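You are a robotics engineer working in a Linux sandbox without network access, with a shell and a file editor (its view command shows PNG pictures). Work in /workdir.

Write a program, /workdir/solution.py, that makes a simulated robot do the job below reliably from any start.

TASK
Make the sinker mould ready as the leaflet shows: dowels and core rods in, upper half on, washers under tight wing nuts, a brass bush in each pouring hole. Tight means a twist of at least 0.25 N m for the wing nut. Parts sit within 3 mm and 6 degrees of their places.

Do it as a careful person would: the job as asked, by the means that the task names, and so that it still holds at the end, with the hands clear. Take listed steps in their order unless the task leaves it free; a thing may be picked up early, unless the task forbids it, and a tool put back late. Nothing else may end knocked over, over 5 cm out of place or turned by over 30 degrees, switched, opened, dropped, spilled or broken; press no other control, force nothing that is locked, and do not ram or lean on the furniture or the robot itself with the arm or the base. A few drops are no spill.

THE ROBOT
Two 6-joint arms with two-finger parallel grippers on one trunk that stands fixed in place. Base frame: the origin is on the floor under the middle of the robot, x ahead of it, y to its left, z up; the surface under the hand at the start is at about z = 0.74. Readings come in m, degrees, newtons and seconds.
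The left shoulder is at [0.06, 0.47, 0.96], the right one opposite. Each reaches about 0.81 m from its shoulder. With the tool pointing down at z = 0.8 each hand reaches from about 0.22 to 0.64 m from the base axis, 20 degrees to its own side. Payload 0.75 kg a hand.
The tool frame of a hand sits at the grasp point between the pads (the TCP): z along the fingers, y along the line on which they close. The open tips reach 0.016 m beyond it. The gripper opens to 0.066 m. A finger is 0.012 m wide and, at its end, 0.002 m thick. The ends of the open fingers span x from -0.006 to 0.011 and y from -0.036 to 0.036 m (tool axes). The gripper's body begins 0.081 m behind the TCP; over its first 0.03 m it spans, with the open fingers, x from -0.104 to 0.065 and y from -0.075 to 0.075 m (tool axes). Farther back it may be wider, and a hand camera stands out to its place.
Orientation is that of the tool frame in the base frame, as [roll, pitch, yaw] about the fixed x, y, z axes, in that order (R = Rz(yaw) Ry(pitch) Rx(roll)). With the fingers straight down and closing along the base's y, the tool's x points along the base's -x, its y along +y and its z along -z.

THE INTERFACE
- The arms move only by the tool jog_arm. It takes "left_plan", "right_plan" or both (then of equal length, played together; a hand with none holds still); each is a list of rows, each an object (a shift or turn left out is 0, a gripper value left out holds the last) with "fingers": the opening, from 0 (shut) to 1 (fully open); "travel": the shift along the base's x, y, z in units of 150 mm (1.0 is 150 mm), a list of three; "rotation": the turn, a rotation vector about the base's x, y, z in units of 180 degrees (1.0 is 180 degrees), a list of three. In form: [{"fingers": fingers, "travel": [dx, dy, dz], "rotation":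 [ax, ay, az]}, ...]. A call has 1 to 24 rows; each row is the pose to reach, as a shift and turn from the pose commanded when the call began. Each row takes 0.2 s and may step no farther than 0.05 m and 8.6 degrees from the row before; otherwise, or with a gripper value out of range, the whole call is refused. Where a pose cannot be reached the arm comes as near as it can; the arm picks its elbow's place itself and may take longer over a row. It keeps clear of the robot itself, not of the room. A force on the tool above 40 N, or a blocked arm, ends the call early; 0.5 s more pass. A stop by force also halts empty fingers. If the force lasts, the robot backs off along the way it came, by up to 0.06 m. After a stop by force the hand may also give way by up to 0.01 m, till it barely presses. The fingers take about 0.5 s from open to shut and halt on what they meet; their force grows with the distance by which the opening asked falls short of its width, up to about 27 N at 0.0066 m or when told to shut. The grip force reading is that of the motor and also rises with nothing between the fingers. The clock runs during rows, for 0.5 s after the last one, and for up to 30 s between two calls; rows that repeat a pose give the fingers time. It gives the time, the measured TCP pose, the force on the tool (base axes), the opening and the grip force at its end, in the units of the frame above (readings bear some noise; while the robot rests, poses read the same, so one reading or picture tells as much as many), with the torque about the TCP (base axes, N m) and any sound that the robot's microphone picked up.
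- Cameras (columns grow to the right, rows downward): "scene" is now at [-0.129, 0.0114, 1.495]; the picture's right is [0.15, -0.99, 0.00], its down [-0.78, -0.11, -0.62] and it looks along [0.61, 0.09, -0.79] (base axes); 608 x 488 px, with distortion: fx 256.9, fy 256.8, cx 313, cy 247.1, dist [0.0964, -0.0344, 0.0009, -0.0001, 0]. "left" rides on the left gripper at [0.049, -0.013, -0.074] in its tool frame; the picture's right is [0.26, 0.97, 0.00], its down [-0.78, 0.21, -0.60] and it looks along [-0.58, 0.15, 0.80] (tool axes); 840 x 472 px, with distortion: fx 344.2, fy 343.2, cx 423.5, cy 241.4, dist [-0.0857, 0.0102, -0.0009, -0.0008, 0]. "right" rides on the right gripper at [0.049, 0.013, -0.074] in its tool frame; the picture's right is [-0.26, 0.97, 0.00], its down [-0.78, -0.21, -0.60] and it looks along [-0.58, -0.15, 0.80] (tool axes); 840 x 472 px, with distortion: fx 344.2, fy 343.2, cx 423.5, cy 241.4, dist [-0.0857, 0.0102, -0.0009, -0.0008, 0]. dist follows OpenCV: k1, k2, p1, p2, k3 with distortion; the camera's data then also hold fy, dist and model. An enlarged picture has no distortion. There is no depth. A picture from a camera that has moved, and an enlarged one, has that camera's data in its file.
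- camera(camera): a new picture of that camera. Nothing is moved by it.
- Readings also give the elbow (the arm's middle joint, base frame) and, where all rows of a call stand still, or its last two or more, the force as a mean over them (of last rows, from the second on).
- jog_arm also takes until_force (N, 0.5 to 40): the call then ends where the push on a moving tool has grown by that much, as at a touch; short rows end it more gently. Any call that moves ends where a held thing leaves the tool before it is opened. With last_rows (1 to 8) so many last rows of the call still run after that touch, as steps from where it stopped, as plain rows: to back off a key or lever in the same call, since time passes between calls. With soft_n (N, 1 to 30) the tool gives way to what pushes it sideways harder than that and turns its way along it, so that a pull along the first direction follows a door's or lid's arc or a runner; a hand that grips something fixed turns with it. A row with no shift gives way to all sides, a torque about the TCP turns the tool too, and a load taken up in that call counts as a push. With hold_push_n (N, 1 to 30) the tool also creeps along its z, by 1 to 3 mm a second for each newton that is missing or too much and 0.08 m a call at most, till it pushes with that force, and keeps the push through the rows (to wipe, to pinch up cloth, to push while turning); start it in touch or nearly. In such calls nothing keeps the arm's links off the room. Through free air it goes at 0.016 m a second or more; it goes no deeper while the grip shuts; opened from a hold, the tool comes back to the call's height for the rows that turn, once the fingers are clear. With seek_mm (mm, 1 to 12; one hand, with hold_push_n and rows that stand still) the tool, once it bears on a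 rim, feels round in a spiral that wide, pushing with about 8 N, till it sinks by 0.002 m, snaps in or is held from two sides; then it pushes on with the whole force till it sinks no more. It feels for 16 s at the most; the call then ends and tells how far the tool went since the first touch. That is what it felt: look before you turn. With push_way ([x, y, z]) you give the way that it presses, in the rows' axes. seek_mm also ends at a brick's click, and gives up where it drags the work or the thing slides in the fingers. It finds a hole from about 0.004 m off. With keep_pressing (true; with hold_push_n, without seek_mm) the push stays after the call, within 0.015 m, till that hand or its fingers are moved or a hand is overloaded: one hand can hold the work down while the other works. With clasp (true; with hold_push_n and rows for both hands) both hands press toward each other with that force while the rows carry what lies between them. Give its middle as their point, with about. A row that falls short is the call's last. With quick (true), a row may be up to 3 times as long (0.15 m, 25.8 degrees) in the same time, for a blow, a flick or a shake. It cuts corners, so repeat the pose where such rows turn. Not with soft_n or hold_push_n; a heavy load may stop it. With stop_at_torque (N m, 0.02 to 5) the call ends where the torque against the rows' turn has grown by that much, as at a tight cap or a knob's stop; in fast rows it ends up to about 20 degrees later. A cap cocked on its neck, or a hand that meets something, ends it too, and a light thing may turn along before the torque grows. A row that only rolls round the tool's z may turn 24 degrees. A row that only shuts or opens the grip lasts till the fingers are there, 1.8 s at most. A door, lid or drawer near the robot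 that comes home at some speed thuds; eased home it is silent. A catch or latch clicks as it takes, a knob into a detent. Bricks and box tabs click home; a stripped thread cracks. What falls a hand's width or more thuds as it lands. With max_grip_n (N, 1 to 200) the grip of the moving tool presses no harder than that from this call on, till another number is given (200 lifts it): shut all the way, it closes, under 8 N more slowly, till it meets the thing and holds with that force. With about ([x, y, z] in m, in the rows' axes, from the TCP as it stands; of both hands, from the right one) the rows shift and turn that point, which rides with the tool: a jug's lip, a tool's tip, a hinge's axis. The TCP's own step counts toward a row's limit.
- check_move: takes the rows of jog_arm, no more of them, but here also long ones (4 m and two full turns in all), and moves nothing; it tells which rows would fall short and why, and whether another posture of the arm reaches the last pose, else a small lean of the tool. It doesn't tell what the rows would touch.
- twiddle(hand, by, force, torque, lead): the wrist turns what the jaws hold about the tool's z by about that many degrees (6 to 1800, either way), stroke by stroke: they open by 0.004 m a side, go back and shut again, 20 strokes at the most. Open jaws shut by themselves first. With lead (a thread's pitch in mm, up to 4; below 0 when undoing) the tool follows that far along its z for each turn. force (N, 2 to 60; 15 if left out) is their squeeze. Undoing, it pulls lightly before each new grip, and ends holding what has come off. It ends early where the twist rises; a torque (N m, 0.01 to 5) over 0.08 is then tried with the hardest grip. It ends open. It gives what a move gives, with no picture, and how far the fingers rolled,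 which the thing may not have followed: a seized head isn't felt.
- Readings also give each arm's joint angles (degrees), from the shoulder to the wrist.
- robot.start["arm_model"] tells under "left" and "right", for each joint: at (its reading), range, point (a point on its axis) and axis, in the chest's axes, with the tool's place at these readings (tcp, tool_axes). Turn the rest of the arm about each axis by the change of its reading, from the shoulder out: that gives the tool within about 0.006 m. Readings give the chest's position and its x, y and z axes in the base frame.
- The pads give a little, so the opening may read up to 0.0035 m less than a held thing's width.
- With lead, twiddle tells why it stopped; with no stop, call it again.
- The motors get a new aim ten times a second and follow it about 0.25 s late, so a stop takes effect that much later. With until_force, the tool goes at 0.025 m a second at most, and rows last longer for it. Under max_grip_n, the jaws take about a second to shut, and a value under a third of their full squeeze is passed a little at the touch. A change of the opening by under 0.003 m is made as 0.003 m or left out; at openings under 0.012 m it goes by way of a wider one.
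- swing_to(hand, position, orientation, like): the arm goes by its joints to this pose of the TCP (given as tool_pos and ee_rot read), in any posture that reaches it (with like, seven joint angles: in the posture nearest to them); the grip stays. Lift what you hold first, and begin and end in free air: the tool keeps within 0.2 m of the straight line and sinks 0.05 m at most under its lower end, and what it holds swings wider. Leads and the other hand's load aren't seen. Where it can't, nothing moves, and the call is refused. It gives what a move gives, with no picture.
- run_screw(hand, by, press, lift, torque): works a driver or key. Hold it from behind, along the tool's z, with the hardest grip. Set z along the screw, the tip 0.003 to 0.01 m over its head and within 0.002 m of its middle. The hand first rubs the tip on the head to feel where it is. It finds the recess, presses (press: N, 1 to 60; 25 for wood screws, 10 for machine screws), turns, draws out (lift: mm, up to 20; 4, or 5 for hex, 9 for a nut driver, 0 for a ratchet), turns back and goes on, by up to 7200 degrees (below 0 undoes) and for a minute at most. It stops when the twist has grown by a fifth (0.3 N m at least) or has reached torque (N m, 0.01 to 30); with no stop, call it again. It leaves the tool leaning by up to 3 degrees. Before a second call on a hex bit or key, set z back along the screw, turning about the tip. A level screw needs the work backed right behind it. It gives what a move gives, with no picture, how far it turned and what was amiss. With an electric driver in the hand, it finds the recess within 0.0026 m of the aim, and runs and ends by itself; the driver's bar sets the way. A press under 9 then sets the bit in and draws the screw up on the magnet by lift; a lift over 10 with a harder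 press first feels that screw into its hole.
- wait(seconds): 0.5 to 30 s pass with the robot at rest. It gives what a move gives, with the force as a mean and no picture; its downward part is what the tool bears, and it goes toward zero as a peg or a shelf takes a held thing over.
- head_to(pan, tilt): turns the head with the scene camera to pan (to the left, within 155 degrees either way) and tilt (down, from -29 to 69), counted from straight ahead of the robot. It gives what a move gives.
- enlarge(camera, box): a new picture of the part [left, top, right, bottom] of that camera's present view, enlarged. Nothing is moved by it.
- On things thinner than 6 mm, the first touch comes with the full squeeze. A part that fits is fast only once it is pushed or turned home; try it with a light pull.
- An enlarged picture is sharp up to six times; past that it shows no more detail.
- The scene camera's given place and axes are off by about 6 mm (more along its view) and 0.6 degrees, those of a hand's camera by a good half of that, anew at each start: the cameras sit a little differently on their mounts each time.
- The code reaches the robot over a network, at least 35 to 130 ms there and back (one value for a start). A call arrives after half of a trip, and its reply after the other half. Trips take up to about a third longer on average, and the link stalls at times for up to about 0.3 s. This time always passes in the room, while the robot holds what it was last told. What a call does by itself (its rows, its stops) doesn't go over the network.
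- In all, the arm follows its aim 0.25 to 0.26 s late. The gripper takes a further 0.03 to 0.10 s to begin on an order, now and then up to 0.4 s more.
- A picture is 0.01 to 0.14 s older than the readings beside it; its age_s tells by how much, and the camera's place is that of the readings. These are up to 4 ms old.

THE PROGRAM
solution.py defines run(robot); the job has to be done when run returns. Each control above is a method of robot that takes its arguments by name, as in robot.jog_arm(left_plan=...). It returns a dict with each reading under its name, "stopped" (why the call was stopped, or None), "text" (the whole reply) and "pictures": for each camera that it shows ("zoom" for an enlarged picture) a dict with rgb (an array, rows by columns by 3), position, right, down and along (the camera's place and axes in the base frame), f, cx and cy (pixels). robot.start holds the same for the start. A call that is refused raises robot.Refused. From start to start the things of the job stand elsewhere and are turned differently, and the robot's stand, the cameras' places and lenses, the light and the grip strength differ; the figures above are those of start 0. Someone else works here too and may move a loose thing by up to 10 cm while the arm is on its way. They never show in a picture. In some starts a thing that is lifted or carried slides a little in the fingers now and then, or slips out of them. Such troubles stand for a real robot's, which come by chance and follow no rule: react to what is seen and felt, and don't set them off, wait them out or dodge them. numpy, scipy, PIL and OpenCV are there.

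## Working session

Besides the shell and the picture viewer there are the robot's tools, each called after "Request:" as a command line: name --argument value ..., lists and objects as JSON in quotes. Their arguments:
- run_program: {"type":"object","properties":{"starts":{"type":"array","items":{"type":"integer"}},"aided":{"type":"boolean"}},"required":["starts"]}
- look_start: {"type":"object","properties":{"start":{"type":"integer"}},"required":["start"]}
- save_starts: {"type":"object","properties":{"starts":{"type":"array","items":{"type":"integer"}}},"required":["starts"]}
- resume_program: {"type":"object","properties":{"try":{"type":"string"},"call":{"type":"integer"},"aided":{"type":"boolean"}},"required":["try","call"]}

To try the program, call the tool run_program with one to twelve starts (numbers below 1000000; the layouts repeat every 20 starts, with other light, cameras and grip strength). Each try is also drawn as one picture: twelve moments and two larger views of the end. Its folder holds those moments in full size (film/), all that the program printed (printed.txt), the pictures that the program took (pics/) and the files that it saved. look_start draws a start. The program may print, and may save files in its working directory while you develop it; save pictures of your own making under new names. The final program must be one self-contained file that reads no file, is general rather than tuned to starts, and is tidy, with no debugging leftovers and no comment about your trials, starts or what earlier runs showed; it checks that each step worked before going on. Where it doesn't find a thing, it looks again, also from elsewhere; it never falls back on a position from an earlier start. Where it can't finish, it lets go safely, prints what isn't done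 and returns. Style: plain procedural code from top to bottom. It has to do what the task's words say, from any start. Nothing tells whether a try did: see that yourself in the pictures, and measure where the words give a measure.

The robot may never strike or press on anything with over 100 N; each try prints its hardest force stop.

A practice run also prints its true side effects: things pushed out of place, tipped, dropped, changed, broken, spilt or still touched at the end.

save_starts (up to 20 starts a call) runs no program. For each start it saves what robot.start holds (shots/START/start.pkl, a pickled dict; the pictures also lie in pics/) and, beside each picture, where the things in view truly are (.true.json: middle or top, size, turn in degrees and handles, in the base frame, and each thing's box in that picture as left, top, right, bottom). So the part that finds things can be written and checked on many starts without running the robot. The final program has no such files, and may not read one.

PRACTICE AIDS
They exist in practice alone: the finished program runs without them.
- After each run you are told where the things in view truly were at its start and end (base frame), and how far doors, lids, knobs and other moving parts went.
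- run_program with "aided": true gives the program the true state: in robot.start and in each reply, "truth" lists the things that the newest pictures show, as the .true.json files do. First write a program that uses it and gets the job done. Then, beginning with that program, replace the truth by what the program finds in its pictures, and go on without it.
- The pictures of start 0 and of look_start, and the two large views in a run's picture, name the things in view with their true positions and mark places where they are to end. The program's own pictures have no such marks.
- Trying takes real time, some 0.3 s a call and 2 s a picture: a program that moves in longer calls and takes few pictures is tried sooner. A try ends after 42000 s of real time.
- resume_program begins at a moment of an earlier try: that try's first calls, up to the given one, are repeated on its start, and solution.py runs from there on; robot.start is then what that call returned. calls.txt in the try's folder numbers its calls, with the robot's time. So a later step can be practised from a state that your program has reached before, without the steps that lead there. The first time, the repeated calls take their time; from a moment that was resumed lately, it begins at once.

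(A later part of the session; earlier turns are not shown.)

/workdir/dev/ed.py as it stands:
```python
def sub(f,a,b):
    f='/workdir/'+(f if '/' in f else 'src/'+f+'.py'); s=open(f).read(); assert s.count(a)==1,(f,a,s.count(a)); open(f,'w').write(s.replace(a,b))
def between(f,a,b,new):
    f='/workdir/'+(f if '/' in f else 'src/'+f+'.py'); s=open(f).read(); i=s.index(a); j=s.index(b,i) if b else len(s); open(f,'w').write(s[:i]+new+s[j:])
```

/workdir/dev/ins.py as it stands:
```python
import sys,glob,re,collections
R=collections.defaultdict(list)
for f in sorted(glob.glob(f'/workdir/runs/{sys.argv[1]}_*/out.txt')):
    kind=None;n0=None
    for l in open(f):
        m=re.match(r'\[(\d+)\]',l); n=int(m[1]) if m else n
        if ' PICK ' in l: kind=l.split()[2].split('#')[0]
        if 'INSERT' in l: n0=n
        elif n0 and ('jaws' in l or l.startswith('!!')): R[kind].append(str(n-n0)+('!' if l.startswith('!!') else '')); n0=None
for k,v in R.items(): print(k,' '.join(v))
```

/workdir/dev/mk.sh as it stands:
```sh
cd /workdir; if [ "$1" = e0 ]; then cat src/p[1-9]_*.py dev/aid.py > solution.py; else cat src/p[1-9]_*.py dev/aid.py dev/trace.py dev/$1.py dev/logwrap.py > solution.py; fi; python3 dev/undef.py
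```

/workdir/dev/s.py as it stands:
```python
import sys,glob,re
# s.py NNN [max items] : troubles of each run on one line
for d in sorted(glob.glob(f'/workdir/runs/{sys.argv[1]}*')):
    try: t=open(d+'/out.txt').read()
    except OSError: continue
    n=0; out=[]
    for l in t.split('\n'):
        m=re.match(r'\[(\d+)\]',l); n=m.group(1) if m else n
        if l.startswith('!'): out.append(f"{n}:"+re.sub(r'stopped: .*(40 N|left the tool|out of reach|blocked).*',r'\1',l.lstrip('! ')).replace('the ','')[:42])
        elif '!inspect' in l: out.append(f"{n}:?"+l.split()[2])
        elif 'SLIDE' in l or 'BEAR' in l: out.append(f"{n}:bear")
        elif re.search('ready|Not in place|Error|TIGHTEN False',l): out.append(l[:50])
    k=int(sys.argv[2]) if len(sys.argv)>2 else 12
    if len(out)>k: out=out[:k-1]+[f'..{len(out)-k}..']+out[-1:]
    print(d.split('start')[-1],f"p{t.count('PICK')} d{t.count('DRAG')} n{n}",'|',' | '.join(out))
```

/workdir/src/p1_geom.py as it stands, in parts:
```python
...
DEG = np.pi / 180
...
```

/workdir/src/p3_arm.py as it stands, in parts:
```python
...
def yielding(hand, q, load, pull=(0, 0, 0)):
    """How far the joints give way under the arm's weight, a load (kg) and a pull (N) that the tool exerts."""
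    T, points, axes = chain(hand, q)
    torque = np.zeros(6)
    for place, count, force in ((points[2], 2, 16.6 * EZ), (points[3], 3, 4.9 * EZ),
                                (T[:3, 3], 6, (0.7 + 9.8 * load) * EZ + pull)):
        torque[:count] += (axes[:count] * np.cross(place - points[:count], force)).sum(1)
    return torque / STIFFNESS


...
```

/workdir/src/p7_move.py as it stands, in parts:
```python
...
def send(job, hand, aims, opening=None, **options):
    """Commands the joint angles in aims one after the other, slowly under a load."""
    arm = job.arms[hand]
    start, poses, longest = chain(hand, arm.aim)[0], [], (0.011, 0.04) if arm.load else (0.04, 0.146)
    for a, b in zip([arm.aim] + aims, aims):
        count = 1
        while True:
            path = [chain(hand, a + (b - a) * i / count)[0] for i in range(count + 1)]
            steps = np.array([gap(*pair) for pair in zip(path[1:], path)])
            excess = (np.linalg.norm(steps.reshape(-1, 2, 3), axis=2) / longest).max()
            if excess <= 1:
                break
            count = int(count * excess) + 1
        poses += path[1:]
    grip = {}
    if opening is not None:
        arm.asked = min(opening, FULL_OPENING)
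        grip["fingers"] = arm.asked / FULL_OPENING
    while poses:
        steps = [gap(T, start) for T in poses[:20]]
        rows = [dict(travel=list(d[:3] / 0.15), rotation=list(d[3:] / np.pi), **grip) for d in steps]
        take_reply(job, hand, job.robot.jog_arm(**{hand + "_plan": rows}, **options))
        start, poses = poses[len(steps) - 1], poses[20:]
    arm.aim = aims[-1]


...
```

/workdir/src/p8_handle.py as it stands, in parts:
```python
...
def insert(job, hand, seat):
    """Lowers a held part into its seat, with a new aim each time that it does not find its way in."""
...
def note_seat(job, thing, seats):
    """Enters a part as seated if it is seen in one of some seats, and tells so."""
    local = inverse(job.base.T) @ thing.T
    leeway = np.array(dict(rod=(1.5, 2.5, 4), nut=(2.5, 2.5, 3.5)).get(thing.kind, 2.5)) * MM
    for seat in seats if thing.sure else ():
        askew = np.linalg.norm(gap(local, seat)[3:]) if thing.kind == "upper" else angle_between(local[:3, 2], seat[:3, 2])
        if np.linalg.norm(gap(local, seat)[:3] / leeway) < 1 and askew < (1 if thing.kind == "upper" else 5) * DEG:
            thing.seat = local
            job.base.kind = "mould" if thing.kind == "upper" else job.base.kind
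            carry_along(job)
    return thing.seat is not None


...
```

```bash
cd /workdir; python3 - <<'E'
import sys; sys.path.insert(0,'dev')
from ed import *
sub('p3_arm','''    """How far the joints give way under the arm's weight, a load (kg) and a pull (N) that the tool exerts."""''',
'''    """How far the joints give way under a pull (N) of the tool and under the share of the arm's weight and of
    a load (kg) that the motors do not make up for."""''')
sub('p3_arm','(0.7 + 9.8 * load)','(0.7 + 3.4 * load)')
sub('p7_move','''        count = 1
''','''        count = int(abs(b - a)[2] / (1.5 * DEG)) + 1 if arm.load else 1
''')
sub('p8_handle','dict(rod=(1.5, 2.5, 4), nut=(2.5, 2.5, 3.5))','dict(dowel=(2.5, 2.5, 4), rod=(1.5, 2.5, 4), nut=(2.5, 2.5, 3.5))')
E
bash dev/mk.sh e0; cd dev; (python3 mock.py 11 2>&1 | tail -2) & (python3 mock.py 3 2>&1 | tail -2); wait; cd ..; python3 dev/ins.py 043; for s in runs/043*; do grep -h "on stud" $s/out.txt | wc -l; done | tr '\n' ' '; grep -h "SET DOWN" runs/043*/out.txt | wc -l
```

```text
The mould is ready.
3 [382.  44.] -90 cpu 74 sim 660 D D dr41(2/4) dr13(1/12) dl46(2/5) rl19(0/0) rl19(0/0) rl18(0/0) rl18(0/1) rl99(0/6) rl56(0/1) ur11(2/3) wr7(0/1) wr8(0/7) wl6(0/1) nr29(0/31) nl0(0/0) nr29(1/33) nr0(1/2) bl34(0/0) bl37(0/0) bl34(0/0) bl46(2/4) bl55(0/10) bl27(2/5)
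The mould is ready.
11 [367.  -1.] -96 cpu 82 sim 653 rl100(0/0) D D dr36(0/0) dr31(1/2) rl18(0/0) rl18(0/0) rl55(0/0) rl17(1/2) Sr rl59(2/3) ur17(0/1) wr7(0/1) wr12(2/5) nr30(0/31) nr0(0/0) nr41(9/42) nl0(0/0) bl36(0/0) bl35(0/0) bl44(3/5) bl14(3/13) bl27(2/5) bl62(3/14) bl28(3/4)
dowel 20 14 16 28 20 24 13 21 16 17 25 21 22 20 25 13 22 13 16 19 22 23 19 30
rod 14 23 20 17 14 17 19 17 20 13 10 15 13 14 23 11 14 14 17 16 13 22 16 15 19 16 11 14 20 15 16 16 16 20 16 20 14 15 17 15 10 23 14 17 21 11 15 17 14 10 13 10 22 13 16 17 23 11 23 19
upper 41 43 88 34 42 29 28 36 41 41 33 46
washer 11 54 16 22 10 10 14 20 22 18 14 22 14 13 14 11 17 14 16 16 20 17 14 29
nut 27 18 17 18 24 21 24 17 21 17 15 16 32 20 18 21 21 24 18 14 13 24 17
bush 14 12 37 15 20 15 28 13 15 16 14 22 15 31 25 18 11 16 18 18 20 20 22 16 25 12 21 24 19 19 16 21 14 22 28 15 15 15 21 18 15 15 20 16 17 17 15 18 19 19 21 24 12 18 15
24 24 24 24 24 24 15 24 25 24 24 24 46
```

```bash
cd /workdir; rm -rf src_bak44; cp -r src src_bak44; bash dev/mk.sh e6
```

```text
(no output)
```

Request:
run_program --starts '[191,211,183,181,182,184,185,186,188,192,193,196]' --aided true

```text
start 191: the program ran to its end; ended at 1464 s after 1054 calls; force stops 0; side effects: none; picture: runs/044_start191/film.png
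truly, at the start (base frame, m): sinker mould base middle [0.527, -0.034, 0.77], turned -88.0 degrees; core rod middle [0.408, 0.397, 0.758], turned -46.0 degrees; brass sprue bush middle [0.591, 0.378, 0.763], turned 5.0 degrees; core rod middle [0.445, 0.327, 0.758], turned -93.0 degrees; brass sprue bush middle [0.522, 0.438, 0.751], turned -14.0 degrees; core rod middle [0.444, 0.265, 0.758], turned -90.0 degrees; brass sprue bush middle [0.555, 0.265, 0.765], turned -90.0 degrees; core rod middle [0.444, 0.219, 0.758], turned -90.0 degrees; brass sprue bush middle [0.517, 0.21, 0.763], turned 95.0 degrees; core rod middle [0.353, 0.126, 0.751], turned 122.0 degrees; brass sprue bush middle [0.562, 0.126, 0.754], turned 158.0 degrees; upper mould half middle [0.555, -0.325, 0.76], turned -90.0 degrees; steel dowel middle [0.437, -0.358, 0.767], turned -168.0 degrees; thick washer middle [0.425, -0.235, 0.761], turned -90.0 degrees; steel dowel middle [0.497, -0.272, 0.767], turned -49.0 degrees; thick washer middle [0.425, -0.295, 0.761], turned -90.0 degrees
truly, at the end (base frame, m): sinker mould base middle [0.358, -0.009, 0.77], turned -95.0 degrees; core rod middle [0.358, -0.077, 0.772], turned -95.0 degrees; brass sprue bush middle [0.381, 0.058, 0.791], turned -71.0 degrees; core rod middle [0.367, 0.059, 0.772], turned -95.0 degrees; brass sprue bush middle [0.373, -0.044, 0.791], turned -49.0 degrees; core rod middle [0.362, -0.009, 0.772], turned -95.0 degrees; brass sprue bush middle [0.379, 0.023, 0.791], turned -115.0 degrees; core rod middle [0.366, 0.025, 0.772], turned -95.0 degrees; brass sprue bush middle [0.371, -0.078, 0.791], turned 157.0 degrees; core rod middle [0.358, -0.042, 0.772], turned -96.0 degrees; brass sprue bush middle [0.376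, -0.01, 0.791], turned -161.0 degrees; upper mould half middle [0.376, -0.01, 0.78], turned -95.0 degrees; steel dowel middle [0.383, -0.1, 0.772], turned -142.0 degrees; thick washer middle [0.366, -0.116, 0.79], turned -23.0 degrees; steel dowel middle [0.398, 0.077, 0.772], turned -95.0 degrees; thick washer middle [0.385, 0.095, 0.79], turned 174.0 degrees

start 211: the program ran to its end; ended at 1477 s after 1080 calls; force stops 0; side effects: none; picture: runs/044_start211/film.png
truly, at the start (base frame, m): sinker mould base middle [0.527, -0.035, 0.77], turned -88.0 degrees; core rod middle [0.408, 0.397, 0.758], turned -46.0 degrees; brass sprue bush middle [0.591, 0.378, 0.763], turned 5.0 degrees; core rod middle [0.445, 0.327, 0.758], turned -93.0 degrees; brass sprue bush middle [0.522, 0.438, 0.751], turned -14.0 degrees; core rod middle [0.444, 0.265, 0.758], turned -90.0 degrees; brass sprue bush middle [0.555, 0.265, 0.765], turned -90.0 degrees; core rod middle [0.444, 0.219, 0.758], turned -90.0 degrees; brass sprue bush middle [0.517, 0.209, 0.763], turned 95.0 degrees; core rod middle [0.353, 0.125, 0.751], turned 122.0 degrees; brass sprue bush middle [0.562, 0.126, 0.754], turned 158.0 degrees; upper mould half middle [0.555, -0.325, 0.76], turned -90.0 degrees; steel dowel middle [0.437, -0.358, 0.767], turned -168.0 degrees; thick washer middle [0.425, -0.235, 0.761], turned -90.0 degrees; steel dowel middle [0.497, -0.272, 0.767], turned -49.0 degrees; thick washer middle [0.425, -0.295, 0.761], turned -90.0 degrees
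truly, at the end (base frame, m): sinker mould base middle [0.346, -0.006, 0.77], turned -92.0 degrees; core rod middle [0.348, -0.074, 0.772], turned -91.0 degrees; brass sprue bush middle [0.366, 0.062, 0.791], turned -48.0 degrees; core rod middle [0.35, -0.006, 0.772], turned -91.0 degrees; brass sprue bush middle [0.364, -0.04, 0.791], turned -36.0 degrees; core rod middle [0.351, 0.028, 0.772], turned -91.0 degrees; brass sprue bush middle [0.365, 0.028, 0.791], turned -123.0 degrees; core rod middle [0.352, 0.062, 0.772], turned -92.0 degrees; brass sprue bush middle [0.363, -0.075, 0.791], turned 159.0 degrees; core rod middle [0.348, -0.041, 0.772], turned -91.0 degrees; brass sprue bush middle [0.365, -0.007, 0.791], turned -104.0 degrees; upper mould half middle [0.365, -0.006, 0.78], turned -91.0 degrees; steel dowel middle [0.381, 0.082, 0.772], turned 58.0 degrees; thick washer middle [0.361, -0.113, 0.79], turned -119.0 degrees; steel dowel middle [0.377, -0.096, 0.772], turned -22.0 degrees; thick washer middle [0.367, 0.099, 0.79], turned -163.0 degrees

start 183: the program ran to its end; ended at 1277 s after 827 calls; force stops 5, the hardest at 47 N; side effects: mould top is still touched; picture: runs/044_start183/film.png
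truly, at the start (base frame, m): sinker mould base middle [0.529, 0.058, 0.77], turned -90.0 degrees; core rod middle [0.509, 0.48, 0.758], turned -16.0 degrees; brass sprue bush middle [0.424, 0.432, 0.751], turned -97.0 degrees; core rod middle [0.5, 0.406, 0.758], turned -92.0 degrees; brass sprue bush middle [0.409, 0.394, 0.751], turned 88.0 degrees; core rod middle [0.498, 0.36, 0.758], turned -92.0 degrees; brass sprue bush middle [0.609, 0.356, 0.765], turned -92.0 degrees; core rod middle [0.497, 0.314, 0.758], turned -92.0 degrees; brass sprue bush middle [0.608, 0.31, 0.765], turned -92.0 degrees; core rod middle [0.43, 0.51, 0.758], turned 36.0 degrees; brass sprue bush middle [0.557, 0.519, 0.751], turned -177.0 degrees; upper mould half middle [0.605, -0.225, 0.76], turned -90.0 degrees; steel dowel middle [0.666, -0.29, 0.745], turned 90.0 degrees; thick washer middle [0.475, -0.135, 0.761], turned -90.0 degrees; steel dowel middle [0.692, -0.269, 0.755], turned -62.0 degrees; thick washer middle [0.475, -0.195, 0.761], turned -90.0 degrees
truly, at the end (base frame, m): sinker mould base middle [0.389, 0.044, 0.77], turned -89.0 degrees; core rod middle [0.395, -0.023, 0.772], turned -90.0 degrees; brass sprue bush middle [0.424, 0.432, 0.751], turned -97.0 degrees; core rod middle [0.394, 0.045, 0.772], turned -89.0 degrees; brass sprue bush middle [0.409, 0.394, 0.751], turned 88.0 degrees; core rod middle [0.391, 0.112, 0.772], turned -89.0 degrees; brass sprue bush middle [0.609, 0.356, 0.765], turned -92.0 degrees; core rod middle [0.392, 0.079, 0.772], turned -90.0 degrees; brass sprue bush middle [0.608, 0.31, 0.765], turned -92.0 degrees; core rod middle [0.395, 0.011, 0.772], turned -89.0 degrees; brass sprue bush middle [0.557, 0.519, 0.751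], turned -177.0 degrees; upper mould half middle [0.648, -0.225, 0.916], turned -122.0 degrees; thick washer middle [0.474, -0.135, 0.761], turned -90.0 degrees; thick washer middle [0.474, -0.195, 0.761], turned -90.0 degrees; wing nut middle [0.41, -0.227, 0.748], turned 71.0 degrees; wing nut middle [0.544, -0.323, 0.76], turned -14.0 degrees

start 181: the program ran to its end; ended at 1923 s after 1255 calls; force stops 0; side effects: none; picture: runs/044_start181/film.png
truly, at the start (base frame, m): sinker mould base middle [0.5, 0.012, 0.77], turned -12.0 degrees; core rod middle [0.503, 0.426, 0.758], turned -115.0 degrees; brass sprue bush middle [0.575, 0.472, 0.751], turned 2.0 degrees; core rod middle [0.676, 0.424, 0.751], turned -55.0 degrees; brass sprue bush middle [0.478, 0.357, 0.763], turned 145.0 degrees; core rod middle [0.494, 0.315, 0.758], turned -90.0 degrees; brass sprue bush middle [0.605, 0.315, 0.765], turned -90.0 degrees; core rod middle [0.494, 0.269, 0.758], turned -90.0 degrees; brass sprue bush middle [0.408, 0.445, 0.751], turned -88.0 degrees; core rod middle [0.423, 0.209, 0.746], turned -5.0 degrees; brass sprue bush middle [0.585, 0.163, 0.751], turned -179.0 degrees; upper mould half middle [0.561, -0.241, 0.76], turned -80.0 degrees; steel dowel middle [0.678, -0.318, 0.755], turned 129.0 degrees; thick washer middle [0.418, -0.174, 0.761], turned -80.0 degrees; steel dowel middle [0.461, -0.227, 0.767], turned -68.0 degrees; thick washer middle [0.428, -0.233, 0.761], turned -80.0 degrees
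truly, at the end (base frame, m): sinker mould base middle [0.441, 0.037, 0.77], turned 67.0 degrees; core rod middle [0.45, 0.07, 0.772], turned 67.0 degrees; brass sprue bush middle [0.399, -0.019, 0.791], turned -124.0 degrees; core rod middle [0.41, -0.024, 0.772], turned 67.0 degrees; brass sprue bush middle [0.439, 0.076, 0.791], turned 118.0 degrees; core rod middle [0.462, 0.102, 0.772], turned 68.0 degrees; brass sprue bush middle [0.412, 0.013, 0.791], turned -123.0 degrees; core rod middle [0.436, 0.039, 0.772], turned 68.0 degrees; brass sprue bush middle [0.425, 0.044, 0.791], turned 29.0 degrees; core rod middle [0.423, 0.007, 0.772], turned 67.0 degrees; brass sprue bush middle [0.451, 0.107, 0.791], turned -175.0 degrees; upper mould half middle [0.425, 0.044, 0.78], turned 67.0 degrees; steel dowel middle [0.445, 0.132, 0.772], turned -158.0 degrees; thick washer middle [0.464, 0.142, 0.79], turned -53.0 degrees; steel dowel middle [0.376, -0.033, 0.772], turned 7.0 degrees; thick washer middle [0.384, -0.054, 0.79], turned -60.0 degrees

start 182: the program ran to its end; ended at 1571 s after 1094 calls; force stops 0; side effects: none; picture: runs/044_start182/film.png
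truly, at the start (base frame, m): sinker mould base middle [0.462, 0.137, 0.77], turned 39.0 degrees; core rod middle [0.521, 0.541, 0.758], turned 91.0 degrees; brass sprue bush middle [0.435, 0.594, 0.751], turned -56.0 degrees; core rod middle [0.448, 0.463, 0.758], turned -90.0 degrees; brass sprue bush middle [0.521, 0.498, 0.763], turned -88.0 degrees; core rod middle [0.448, 0.417, 0.758], turned -90.0 degrees; brass sprue bush middle [0.559, 0.418, 0.765], turned -90.0 degrees; core rod middle [0.449, 0.371, 0.758], turned -90.0 degrees; brass sprue bush middle [0.527, 0.331, 0.763], turned 7.0 degrees; core rod middle [0.449, 0.325, 0.758], turned -90.0 degrees; brass sprue bush middle [0.6, 0.542, 0.763], turned -67.0 degrees; upper mould half middle [0.555, -0.175, 0.76], turned -90.0 degrees; steel dowel middle [0.368, -0.205, 0.755], turned -1.0 degrees; thick washer middle [0.425, -0.085, 0.761], turned -90.0 degrees; steel dowel middle [0.492, -0.115, 0.767], turned 84.0 degrees; thick washer middle [0.425, -0.145, 0.761], turned -90.0 degrees
truly, at the end (base frame, m): sinker mould base middle [0.34, 0.096, 0.77], turned 90.0 degrees; core rod middle [0.336, 0.096, 0.772], turned 90.0 degrees; brass sprue bush middle [0.321, 0.096, 0.791], turned 52.0 degrees; core rod middle [0.335, 0.164, 0.772], turned 90.0 degrees; brass sprue bush middle [0.322, 0.164, 0.791], turned -101.0 degrees; core rod middle [0.335, 0.028, 0.772], turned 90.0 degrees; brass sprue bush middle [0.321, 0.13, 0.791], turned -129.0 degrees; core rod middle [0.334, 0.062, 0.772], turned 90.0 degrees; brass sprue bush middle [0.321, 0.028, 0.791], turned -36.0 degrees; core rod middle [0.335, 0.13, 0.772], turned 90.0 degrees; brass sprue bush middle [0.321, 0.062, 0.791],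 turned -147.0 degrees; upper mould half middle [0.321, 0.097, 0.78], turned 90.0 degrees; steel dowel middle [0.307, 0.007, 0.772], turned 91.0 degrees; thick washer middle [0.322, -0.01, 0.79], turned -22.0 degrees; steel dowel middle [0.307, 0.185, 0.772], turned 55.0 degrees; thick washer middle [0.322, 0.202, 0.79], turned -51.0 degrees

start 184: the program ran to its end; ended at 1474 s after 994 calls; force stops 0; side effects: none; picture: runs/044_start184/film.png
truly, at the start (base frame, m): sinker mould base middle [0.52, -0.041, 0.77], turned 16.0 degrees; core rod middle [0.636, 0.389, 0.758], turned -122.0 degrees; brass sprue bush middle [0.529, 0.424, 0.751], turned 6.0 degrees; core rod middle [0.485, 0.31, 0.758], turned -85.0 degrees; brass sprue bush middle [0.571, 0.315, 0.763], turned 63.0 degrees; core rod middle [0.489, 0.264, 0.758], turned -85.0 degrees; brass sprue bush middle [0.599, 0.274, 0.765], turned -85.0 degrees; core rod middle [0.493, 0.218, 0.758], turned -85.0 degrees; brass sprue bush middle [0.479, 0.423, 0.751], turned -177.0 degrees; core rod middle [0.412, 0.139, 0.746], turned 28.0 degrees; brass sprue bush middle [0.398, 0.395, 0.751], turned 146.0 degrees; upper mould half middle [0.604, -0.338, 0.76], turned -93.0 degrees; steel dowel middle [0.654, -0.393, 0.755], turned -107.0 degrees; thick washer middle [0.479, -0.241, 0.761], turned -93.0 degrees; steel dowel middle [0.431, -0.422, 0.767], turned -80.0 degrees; thick washer middle [0.476, -0.301, 0.761], turned -93.0 degrees
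truly, at the end (base frame, m): sinker mould base middle [0.404, -0.012, 0.77], turned 92.0 degrees; core rod middle [0.398, 0.022, 0.772], turned 92.0 degrees; brass sprue bush middle [0.39, -0.08, 0.791], turned -152.0 degrees; core rod middle [0.4, -0.012, 0.772], turned 92.0 degrees; brass sprue bush middle [0.385, 0.057, 0.791], turned 26.0 degrees; core rod middle [0.402, -0.08, 0.772], turned 92.0 degrees; brass sprue bush middle [0.387, -0.011, 0.791], turned -123.0 degrees; core rod middle [0.401, -0.046, 0.772], turned 92.0 degrees; brass sprue bush middle [0.389, -0.046, 0.791], turned 68.0 degrees; core rod middle [0.397, 0.056, 0.772], turned 92.0 degrees; brass sprue bush middle [0.386, 0.022, 0.791], turned -112.0 degrees; upper mould half middle [0.387, -0.012, 0.78], turned 92.0 degrees; steel dowel middle [0.368, 0.076, 0.772], turned -34.0 degrees; thick washer middle [0.382, 0.093, 0.79], turned -163.0 degrees; steel dowel middle [0.375, -0.102, 0.772], turned -137.0 degrees; thick washer middle [0.39, -0.118, 0.79], turned -42.0 degrees

start 185: the program ran to its end; ended at 1379 s after 992 calls; force stops 0; side effects: none; picture: runs/044_start185/film.png
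truly, at the start (base frame, m): sinker mould base middle [0.567, 0.062, 0.77], turned 97.0 degrees; core rod middle [0.615, 0.532, 0.751], turned 5.0 degrees; brass sprue bush middle [0.605, 0.457, 0.765], turned -90.0 degrees; core rod middle [0.508, 0.419, 0.758], turned -78.0 degrees; brass sprue bush middle [0.404, 0.496, 0.751], turned -103.0 degrees; core rod middle [0.494, 0.365, 0.758], turned -90.0 degrees; brass sprue bush middle [0.605, 0.365, 0.765], turned -90.0 degrees; core rod middle [0.494, 0.319, 0.758], turned -90.0 degrees; brass sprue bush middle [0.605, 0.319, 0.765], turned -90.0 degrees; core rod middle [0.459, 0.25, 0.758], turned -78.0 degrees; brass sprue bush middle [0.566, 0.272, 0.763], turned -109.0 degrees; upper mould half middle [0.601, -0.261, 0.76], turned 97.0 degrees; steel dowel middle [0.409, -0.201, 0.755], turned 84.0 degrees; thick washer middle [0.475, -0.135, 0.761], turned -90.0 degrees; steel dowel middle [0.411, -0.242, 0.755], turned -142.0 degrees; thick washer middle [0.475, -0.195, 0.761], turned -90.0 degrees
truly, at the end (base frame, m): sinker mould base middle [0.378, 0.051, 0.77], turned 90.0 degrees; core rod middle [0.372, -0.017, 0.772], turned 90.0 degrees; brass sprue bush middle [0.359, 0.016, 0.791], turned -151.0 degrees; core rod middle [0.372, 0.017, 0.772], turned 90.0 degrees; brass sprue bush middle [0.36, -0.017, 0.791], turned 79.0 degrees; core rod middle [0.373, 0.119, 0.772], turned 90.0 degrees; brass sprue bush middle [0.36, 0.05, 0.791], turned -150.0 degrees; core rod middle [0.373, 0.084, 0.772], turned 89.0 degrees; brass sprue bush middle [0.361, 0.118, 0.791], turned -161.0 degrees; core rod middle [0.375, 0.051, 0.772], turned 91.0 degrees; brass sprue bush middle [0.36, 0.085,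 0.791], turned -138.0 degrees; upper mould half middle [0.36, 0.051, 0.78], turned 90.0 degrees; steel dowel middle [0.345, -0.038, 0.772], turned 172.0 degrees; thick washer middle [0.361, 0.157, 0.79], turned -130.0 degrees; steel dowel middle [0.346, 0.14, 0.772], turned -29.0 degrees; thick washer middle [0.359, -0.055, 0.79], turned -32.0 degrees

start 186: the program ran to its end; ended at 1516 s after 1053 calls; force stops 0; side effects: none; picture: runs/044_start186/film.png
truly, at the start (base frame, m): sinker mould base middle [0.483, 0.085, 0.77], turned 17.0 degrees; core rod middle [0.513, 0.533, 0.75], turned -16.0 degrees; brass sprue bush middle [0.531, 0.451, 0.763], turned 167.0 degrees; core rod middle [0.444, 0.411, 0.758], turned -90.0 degrees; brass sprue bush middle [0.515, 0.271, 0.763], turned 27.0 degrees; core rod middle [0.444, 0.365, 0.758], turned -90.0 degrees; brass sprue bush middle [0.555, 0.365, 0.765], turned -90.0 degrees; core rod middle [0.444, 0.319, 0.758], turned -90.0 degrees; brass sprue bush middle [0.616, 0.483, 0.751], turned -79.0 degrees; core rod middle [0.388, 0.259, 0.764], turned -53.0 degrees; brass sprue bush middle [0.352, 0.454, 0.751], turned 83.0 degrees; upper mould half middle [0.555, -0.225, 0.76], turned -90.0 degrees; steel dowel middle [0.366, -0.281, 0.755], turned -79.0 degrees; thick washer middle [0.425, -0.135, 0.761], turned -90.0 degrees; steel dowel middle [0.422, -0.329, 0.767], turned -3.0 degrees; thick washer middle [0.425, -0.195, 0.761], turned -90.0 degrees
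truly, at the end (base frame, m): sinker mould base middle [0.362, 0.057, 0.77], turned 93.0 degrees; core rod middle [0.36, 0.023, 0.772], turned 93.0 degrees; brass sprue bush middle [0.344, 0.057, 0.791], turned 98.0 degrees; core rod middle [0.356, 0.091, 0.772], turned 93.0 degrees; brass sprue bush middle [0.346, 0.023, 0.791], turned -10.0 degrees; core rod middle [0.355, 0.125, 0.772], turned 93.0 degrees; brass sprue bush middle [0.343, 0.09, 0.791], turned -127.0 degrees; core rod middle [0.358, 0.057, 0.772], turned 93.0 degrees; brass sprue bush middle [0.349, -0.012, 0.791], turned -41.0 degrees; core rod middle [0.362, -0.011, 0.772], turned 93.0 degrees; brass sprue bush middle [0.341, 0.124, 0.791], turned 153.0 degrees; upper mould half middle [0.344, 0.057, 0.78], turned 93.0 degrees; thick washer middle [0.339, 0.162, 0.79], turned -160.0 degrees; steel dowel middle [0.334, -0.034, 0.772], turned 120.0 degrees; thick washer middle [0.35, -0.051, 0.79], turned -131.0 degrees; wing nut middle [0.35, -0.05, 0.803], turned 175.0 degrees

start 188: the program ran to its end; ended at 1254 s after 884 calls; force stops 0; side effects: none; picture: runs/044_start188/film.png
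truly, at the start (base frame, m): sinker mould base middle [0.384, -0.027, 0.77], turned -130.0 degrees; core rod middle [0.394, 0.357, 0.758], turned -90.0 degrees; brass sprue bush middle [0.317, 0.318, 0.751], turned 134.0 degrees; core rod middle [0.394, 0.311, 0.758], turned -90.0 degrees; brass sprue bush middle [0.505, 0.311, 0.765], turned -90.0 degrees; core rod middle [0.394, 0.265, 0.758], turned -90.0 degrees; brass sprue bush middle [0.505, 0.265, 0.765], turned -90.0 degrees; core rod middle [0.394, 0.219, 0.758], turned -90.0 degrees; brass sprue bush middle [0.469, 0.215, 0.763], turned 93.0 degrees; core rod middle [0.449, 0.419, 0.751], turned 48.0 degrees; brass sprue bush middle [0.466, 0.306, 0.763], turned 82.0 degrees; upper mould half middle [0.505, -0.325, 0.76], turned -90.0 degrees; steel dowel middle [0.405, -0.42, 0.767], turned 70.0 degrees; thick washer middle [0.375, -0.235, 0.761], turned -90.0 degrees; steel dowel middle [0.303, -0.311, 0.755], turned -137.0 degrees; thick washer middle [0.375, -0.295, 0.761], turned -90.0 degrees
truly, at the end (base frame, m): sinker mould base middle [0.346, -0.011, 0.77], turned -119.0 degrees; core rod middle [0.384, 0.046, 0.772], turned -119.0 degrees; brass sprue bush middle [0.329, -0.079, 0.791], turned -116.0 degrees; core rod middle [0.365, 0.017, 0.772], turned -119.0 degrees; brass sprue bush middle [0.379, 0.01, 0.791], turned -133.0 degrees; core rod middle [0.317, -0.072, 0.772], turned -119.0 degrees; brass sprue bush middle [0.362, -0.019, 0.791], turned -168.0 degrees; core rod middle [0.35, -0.013, 0.772], turned -119.0 degrees; brass sprue bush middle [0.395, 0.041, 0.791], turned 1.0 degrees; core rod middle [0.334, -0.043, 0.772], turned -119.0 degrees; brass sprue bush middle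 [0.346, -0.049, 0.791], turned -176.0 degrees; upper mould half middle [0.362, -0.019, 0.78], turned -119.0 degrees; steel dowel middle [0.331, -0.104, 0.772], turned 89.0 degrees; thick washer middle [0.309, -0.112, 0.79], turned -70.0 degrees; steel dowel middle [0.419, 0.051, 0.772], turned 89.0 degrees; thick washer middle [0.413, 0.073, 0.79], turned -168.0 degrees

start 192: the program ran to its end; ended at 1461 s after 987 calls; force stops 0; side effects: none; picture: runs/044_start192/film.png
truly, at the start (base frame, m): sinker mould base middle [0.449, -0.074, 0.77], turned -10.0 degrees; core rod middle [0.455, 0.39, 0.758], turned -37.0 degrees; brass sprue bush middle [0.562, 0.138, 0.763], turned -175.0 degrees; core rod middle [0.355, 0.382, 0.746], turned 152.0 degrees; brass sprue bush middle [0.63, 0.365, 0.751], turned -89.0 degrees; core rod middle [0.444, 0.265, 0.758], turned -90.0 degrees; brass sprue bush middle [0.555, 0.265, 0.765], turned -90.0 degrees; core rod middle [0.444, 0.219, 0.758], turned -90.0 degrees; brass sprue bush middle [0.423, 0.302, 0.763], turned 148.0 degrees; core rod middle [0.444, 0.173, 0.758], turned -90.0 degrees; brass sprue bush middle [0.529, 0.175, 0.763], turned -172.0 degrees; upper mould half middle [0.561, -0.326, 0.76], turned -90.0 degrees; steel dowel middle [0.416, -0.408, 0.767], turned -28.0 degrees; thick washer middle [0.431, -0.235, 0.761], turned -90.0 degrees; steel dowel middle [0.366, -0.346, 0.755], turned -84.0 degrees; thick washer middle [0.431, -0.295, 0.761], turned -90.0 degrees
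truly, at the end (base frame, m): sinker mould base middle [0.364, -0.004, 0.77], turned 78.0 degrees; core rod middle [0.358, -0.003, 0.772], turned 79.0 degrees; brass sprue bush middle [0.333, -0.068, 0.791], turned 164.0 degrees; core rod middle [0.346, -0.07, 0.772], turned 78.0 degrees; brass sprue bush middle [0.34, -0.034, 0.791], turned -113.0 degrees; core rod middle [0.352, -0.036, 0.772], turned 79.0 degrees; brass sprue bush middle [0.361, 0.066, 0.791], turned -163.0 degrees; core rod middle [0.372, 0.064, 0.772], turned 79.0 degrees; brass sprue bush middle [0.353, 0.033, 0.791], turned 116.0 degrees; core rod middle [0.365, 0.03, 0.772], turned 79.0 degrees; brass sprue bush middle [0.346, -0.001, 0.791], turned 145.0 degrees; upper mould half middle [0.347, -0.001, 0.78], turned 78.0 degrees; steel dowel middle [0.314, -0.085, 0.772], turned 75.0 degrees; thick washer middle [0.367, 0.103, 0.79], turned -169.0 degrees; steel dowel middle [0.35, 0.09, 0.772], turned 124.0 degrees; thick washer middle [0.325, -0.104, 0.79], turned -63.0 degrees

start 193: the program ran to its end; ended at 1455 s after 1074 calls; force stops 0; side effects: none; picture: runs/044_start193/film.png
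truly, at the start (base frame, m): sinker mould base middle [0.488, -0.031, 0.77], turned -35.0 degrees; core rod middle [0.45, 0.36, 0.758], turned -88.0 degrees; brass sprue bush middle [0.482, 0.444, 0.751], turned -21.0 degrees; core rod middle [0.452, 0.314, 0.758], turned -88.0 degrees; brass sprue bush middle [0.634, 0.393, 0.751], turned 91.0 degrees; core rod middle [0.453, 0.268, 0.758], turned -88.0 degrees; brass sprue bush middle [0.564, 0.272, 0.765], turned -88.0 degrees; core rod middle [0.455, 0.222, 0.758], turned -88.0 degrees; brass sprue bush middle [0.565, 0.226, 0.765], turned -88.0 degrees; core rod middle [0.418, 0.177, 0.758], turned -65.0 degrees; brass sprue bush middle [0.523, 0.192, 0.763], turned 168.0 degrees; upper mould half middle [0.555, -0.325, 0.76], turned -90.0 degrees; steel dowel middle [0.474, -0.421, 0.767], turned -73.0 degrees; thick washer middle [0.425, -0.235, 0.761], turned -90.0 degrees; steel dowel middle [0.355, -0.39, 0.755], turned -4.0 degrees; thick washer middle [0.425, -0.295, 0.761], turned -90.0 degrees
truly, at the end (base frame, m): sinker mould base middle [0.354, 0.0, 0.77], turned -97.0 degrees; core rod middle [0.351, -0.068, 0.772], turned -98.0 degrees; brass sprue bush middle [0.368, -0.036, 0.791], turned -145.0 degrees; core rod middle [0.358, 0.0, 0.772], turned -97.0 degrees; brass sprue bush middle [0.363, -0.069, 0.791], turned -46.0 degrees; core rod middle [0.368, 0.067, 0.772], turned -97.0 degrees; brass sprue bush middle [0.381, 0.066, 0.791], turned -147.0 degrees; core rod middle [0.364, 0.033, 0.772], turned -97.0 degrees; brass sprue bush middle [0.372, -0.002, 0.791], turned -137.0 degrees; core rod middle [0.355, -0.034, 0.772], turned -98.0 degrees; brass sprue bush middle [0.376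, 0.032, 0.791], turned 149.0 degrees; upper mould half middle [0.372, -0.001, 0.78], turned -97.0 degrees; steel dowel middle [0.375, -0.092, 0.772], turned -34.0 degrees; thick washer middle [0.385, 0.102, 0.79], turned -176.0 degrees; steel dowel middle [0.398, 0.084, 0.772], turned -37.0 degrees; thick washer middle [0.358, -0.107, 0.79], turned -71.0 degrees

start 196: the program ran to its end; ended at 1618 s after 1138 calls; force stops 0; side effects: none; picture: runs/044_start196/film.png
truly, at the start (base frame, m): sinker mould base middle [0.531, 0.017, 0.77], turned -68.0 degrees; core rod middle [0.67, 0.426, 0.746], turned -104.0 degrees; brass sprue bush middle [0.458, 0.407, 0.763], turned 138.0 degrees; core rod middle [0.536, 0.472, 0.746], turned -9.0 degrees; brass sprue bush middle [0.419, 0.346, 0.752], turned 168.0 degrees; core rod middle [0.494, 0.315, 0.758], turned -90.0 degrees; brass sprue bush middle [0.605, 0.315, 0.765], turned -90.0 degrees; core rod middle [0.494, 0.269, 0.758], turned -90.0 degrees; brass sprue bush middle [0.416, 0.242, 0.751], turned 11.0 degrees; core rod middle [0.531, 0.22, 0.758], turned -96.0 degrees; brass sprue bush middle [0.605, 0.223, 0.765], turned -90.0 degrees; upper mould half middle [0.609, -0.284, 0.76], turned -90.0 degrees; steel dowel middle [0.417, -0.293, 0.745], turned 91.0 degrees; thick washer middle [0.479, -0.193, 0.761], turned -90.0 degrees; steel dowel middle [0.471, -0.379, 0.767], turned -124.0 degrees; thick washer middle [0.479, -0.253, 0.761], turned -90.0 degrees
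truly, at the end (base frame, m): sinker mould base middle [0.391, 0.036, 0.77], turned -95.0 degrees; core rod middle [0.389, -0.032, 0.772], turned 174.0 degrees; brass sprue bush middle [0.411, 0.068, 0.791], turned 102.0 degrees; core rod middle [0.397, 0.036, 0.772], turned -5.0 degrees; brass sprue bush middle [0.406, 0.001, 0.791], turned -163.0 degrees; core rod middle [0.398, 0.07, 0.772], turned -95.0 degrees; brass sprue bush middle [0.408, 0.035, 0.791], turned -154.0 degrees; core rod middle [0.394, 0.002, 0.772], turned -95.0 degrees; brass sprue bush middle [0.414, 0.102, 0.791], turned -83.0 degrees; core rod middle [0.401, 0.103, 0.772], turned -95.0 degrees; brass sprue bush middle [0.403, -0.033, 0.791], turned -146.0 degrees; upper mould half middle [0.409, 0.035, 0.78], turned -94.0 degrees; steel dowel middle [0.431, 0.122, 0.772], turned -13.0 degrees; thick washer middle [0.4, -0.07, 0.79], turned -76.0 degrees; steel dowel middle [0.417, -0.055, 0.772], turned -90.0 degrees; thick washer middle [0.418, 0.14, 0.79], turned -147.0 degrees
```

```bash
cd /workdir; python3 dev/s.py 044 12; grep -n "" runs/044_start183/out.txt | awk -F: '{print $2 $3 $4}' | grep -v "see \|SEATED\|jaws" | tail -32 | cut -c1-170
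```

```text
181 p26 d9 n1252 | 685:washer does not sit right | 1176:a bush has left its seat | The mould is ready.
182 p23 d4 n1091 | The mould is ready.
183 p13 d3 n827 | 194:no finger gets at dowel | 208:no finger gets at dowel | 219:no finger gets at dowel | 230:no finger gets at dowel | 230:FORGET | 541:no way to put upper down | 623:right arm 40 N | 766:right arm stopped: stopped (right hand): f | 774:right arm 40 N | 783:no way to put upper down | 786:no way to put upper down | ..15.. | Not in place: 1 upper, 2 washer, 2 nut, 5 bush
184 p21 d4 n991 | The mould is ready.
185 p19 d3 n989 | 79:left arm left tool | The mould is ready.
186 p20 d4 n1050 | [832] TIGHTEN False [0.44, 0.6, 0.22, 0.28, 0.24,  | The mould is ready.
188 p19 d1 n881 | The mould is ready.
191 p24 d3 n1051 | 675:no grip for nut | The mould is ready.
192 p20 d5 n984 | The mould is ready.
193 p21 d6 n1071 | The mould is ready.
196 p22 d5 n1135 | 230:mould is not where it was | The mould is ready.
211 p23 d3 n1077 | 661:no grip for nut | 676:no finger gets at nut | The mould is ready.
[748]   misfit [[2.6, 1.2, 37.4], [0.2, 1.2, 35.8]] F [-12.  -12.1   7.7]
[751]   misfit [[4.9, 1.1, 38.6], [0.9, 1.1, 35.5]] F [-11.2 -15.2  11.5]
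[754]   misfit [[3.5, 1.0, 40.7], [0.7, 1.0, 35.6]] F [-3.2 -5.9 13.3]
[757]   misfit [[6.2, 1.4, 40.9], [1.0, 1.4, 35.4]] F [ 1.  -2.7 16.4]
[760]   misfit [[6.7, 1.2, 43.2], [1.2, 1.3, 35.3]] F [ 1.7 -6.8 22.6]
[763]   misfit [[7.0, 1.1, 44.7], [1.1, 1.3, 35.1]] F [ 0.4 -8.8 25. ]
[766]   misfit [[9.0, 1.0, 47.2], [1.1, 1.3, 35.2]] F [ 1.5 -9.3 30.4]
!! the right arm stopped stopped (right hand) the force on the tool passed its limit at 47 N (the readings are from after the stop); the commanded pose is now the measure
[767] CLEAR
[770] SET DOWN [600.0, -230.0, 760.0] [0. 0. 1.] q [   7.   61.   66.   65.   61. -107.]
!! the right arm stopped stopped (right hand) the force on the tool passed its limit at 40 N (the readings are from after the stop); the commanded pose is now the measure
!! no way to put the upper down
!! no way to put the upper down
!! no way to put the upper down
!! the right arm stopped stopped in row 6 (right hand) the force on the tool passed its limit at 40 N (the readings are from after the stop); the commanded pose is now th
[790] CLEAR
!! no way to put the upper down
!! no way to put the upper down
!! no way to put the upper down
!! no way to put the upper down
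!! the right arm stopped stopped in row 7 (right hand) the force on the tool passed its limit at 40 N (the readings are from after the stop); the commanded pose is now th
[803] CLEAR
!! no way to put the upper down
!! no way to put the upper down
!! no way to put the upper down
!! no way to put the upper down
[815] CLEAR
!! no way to put the upper down
!! no way to put the upper down
!! no way to put the upper down
!! no way to put the upper down
Not in place 1 upper, 2 washer, 2 nut, 5 bush
```

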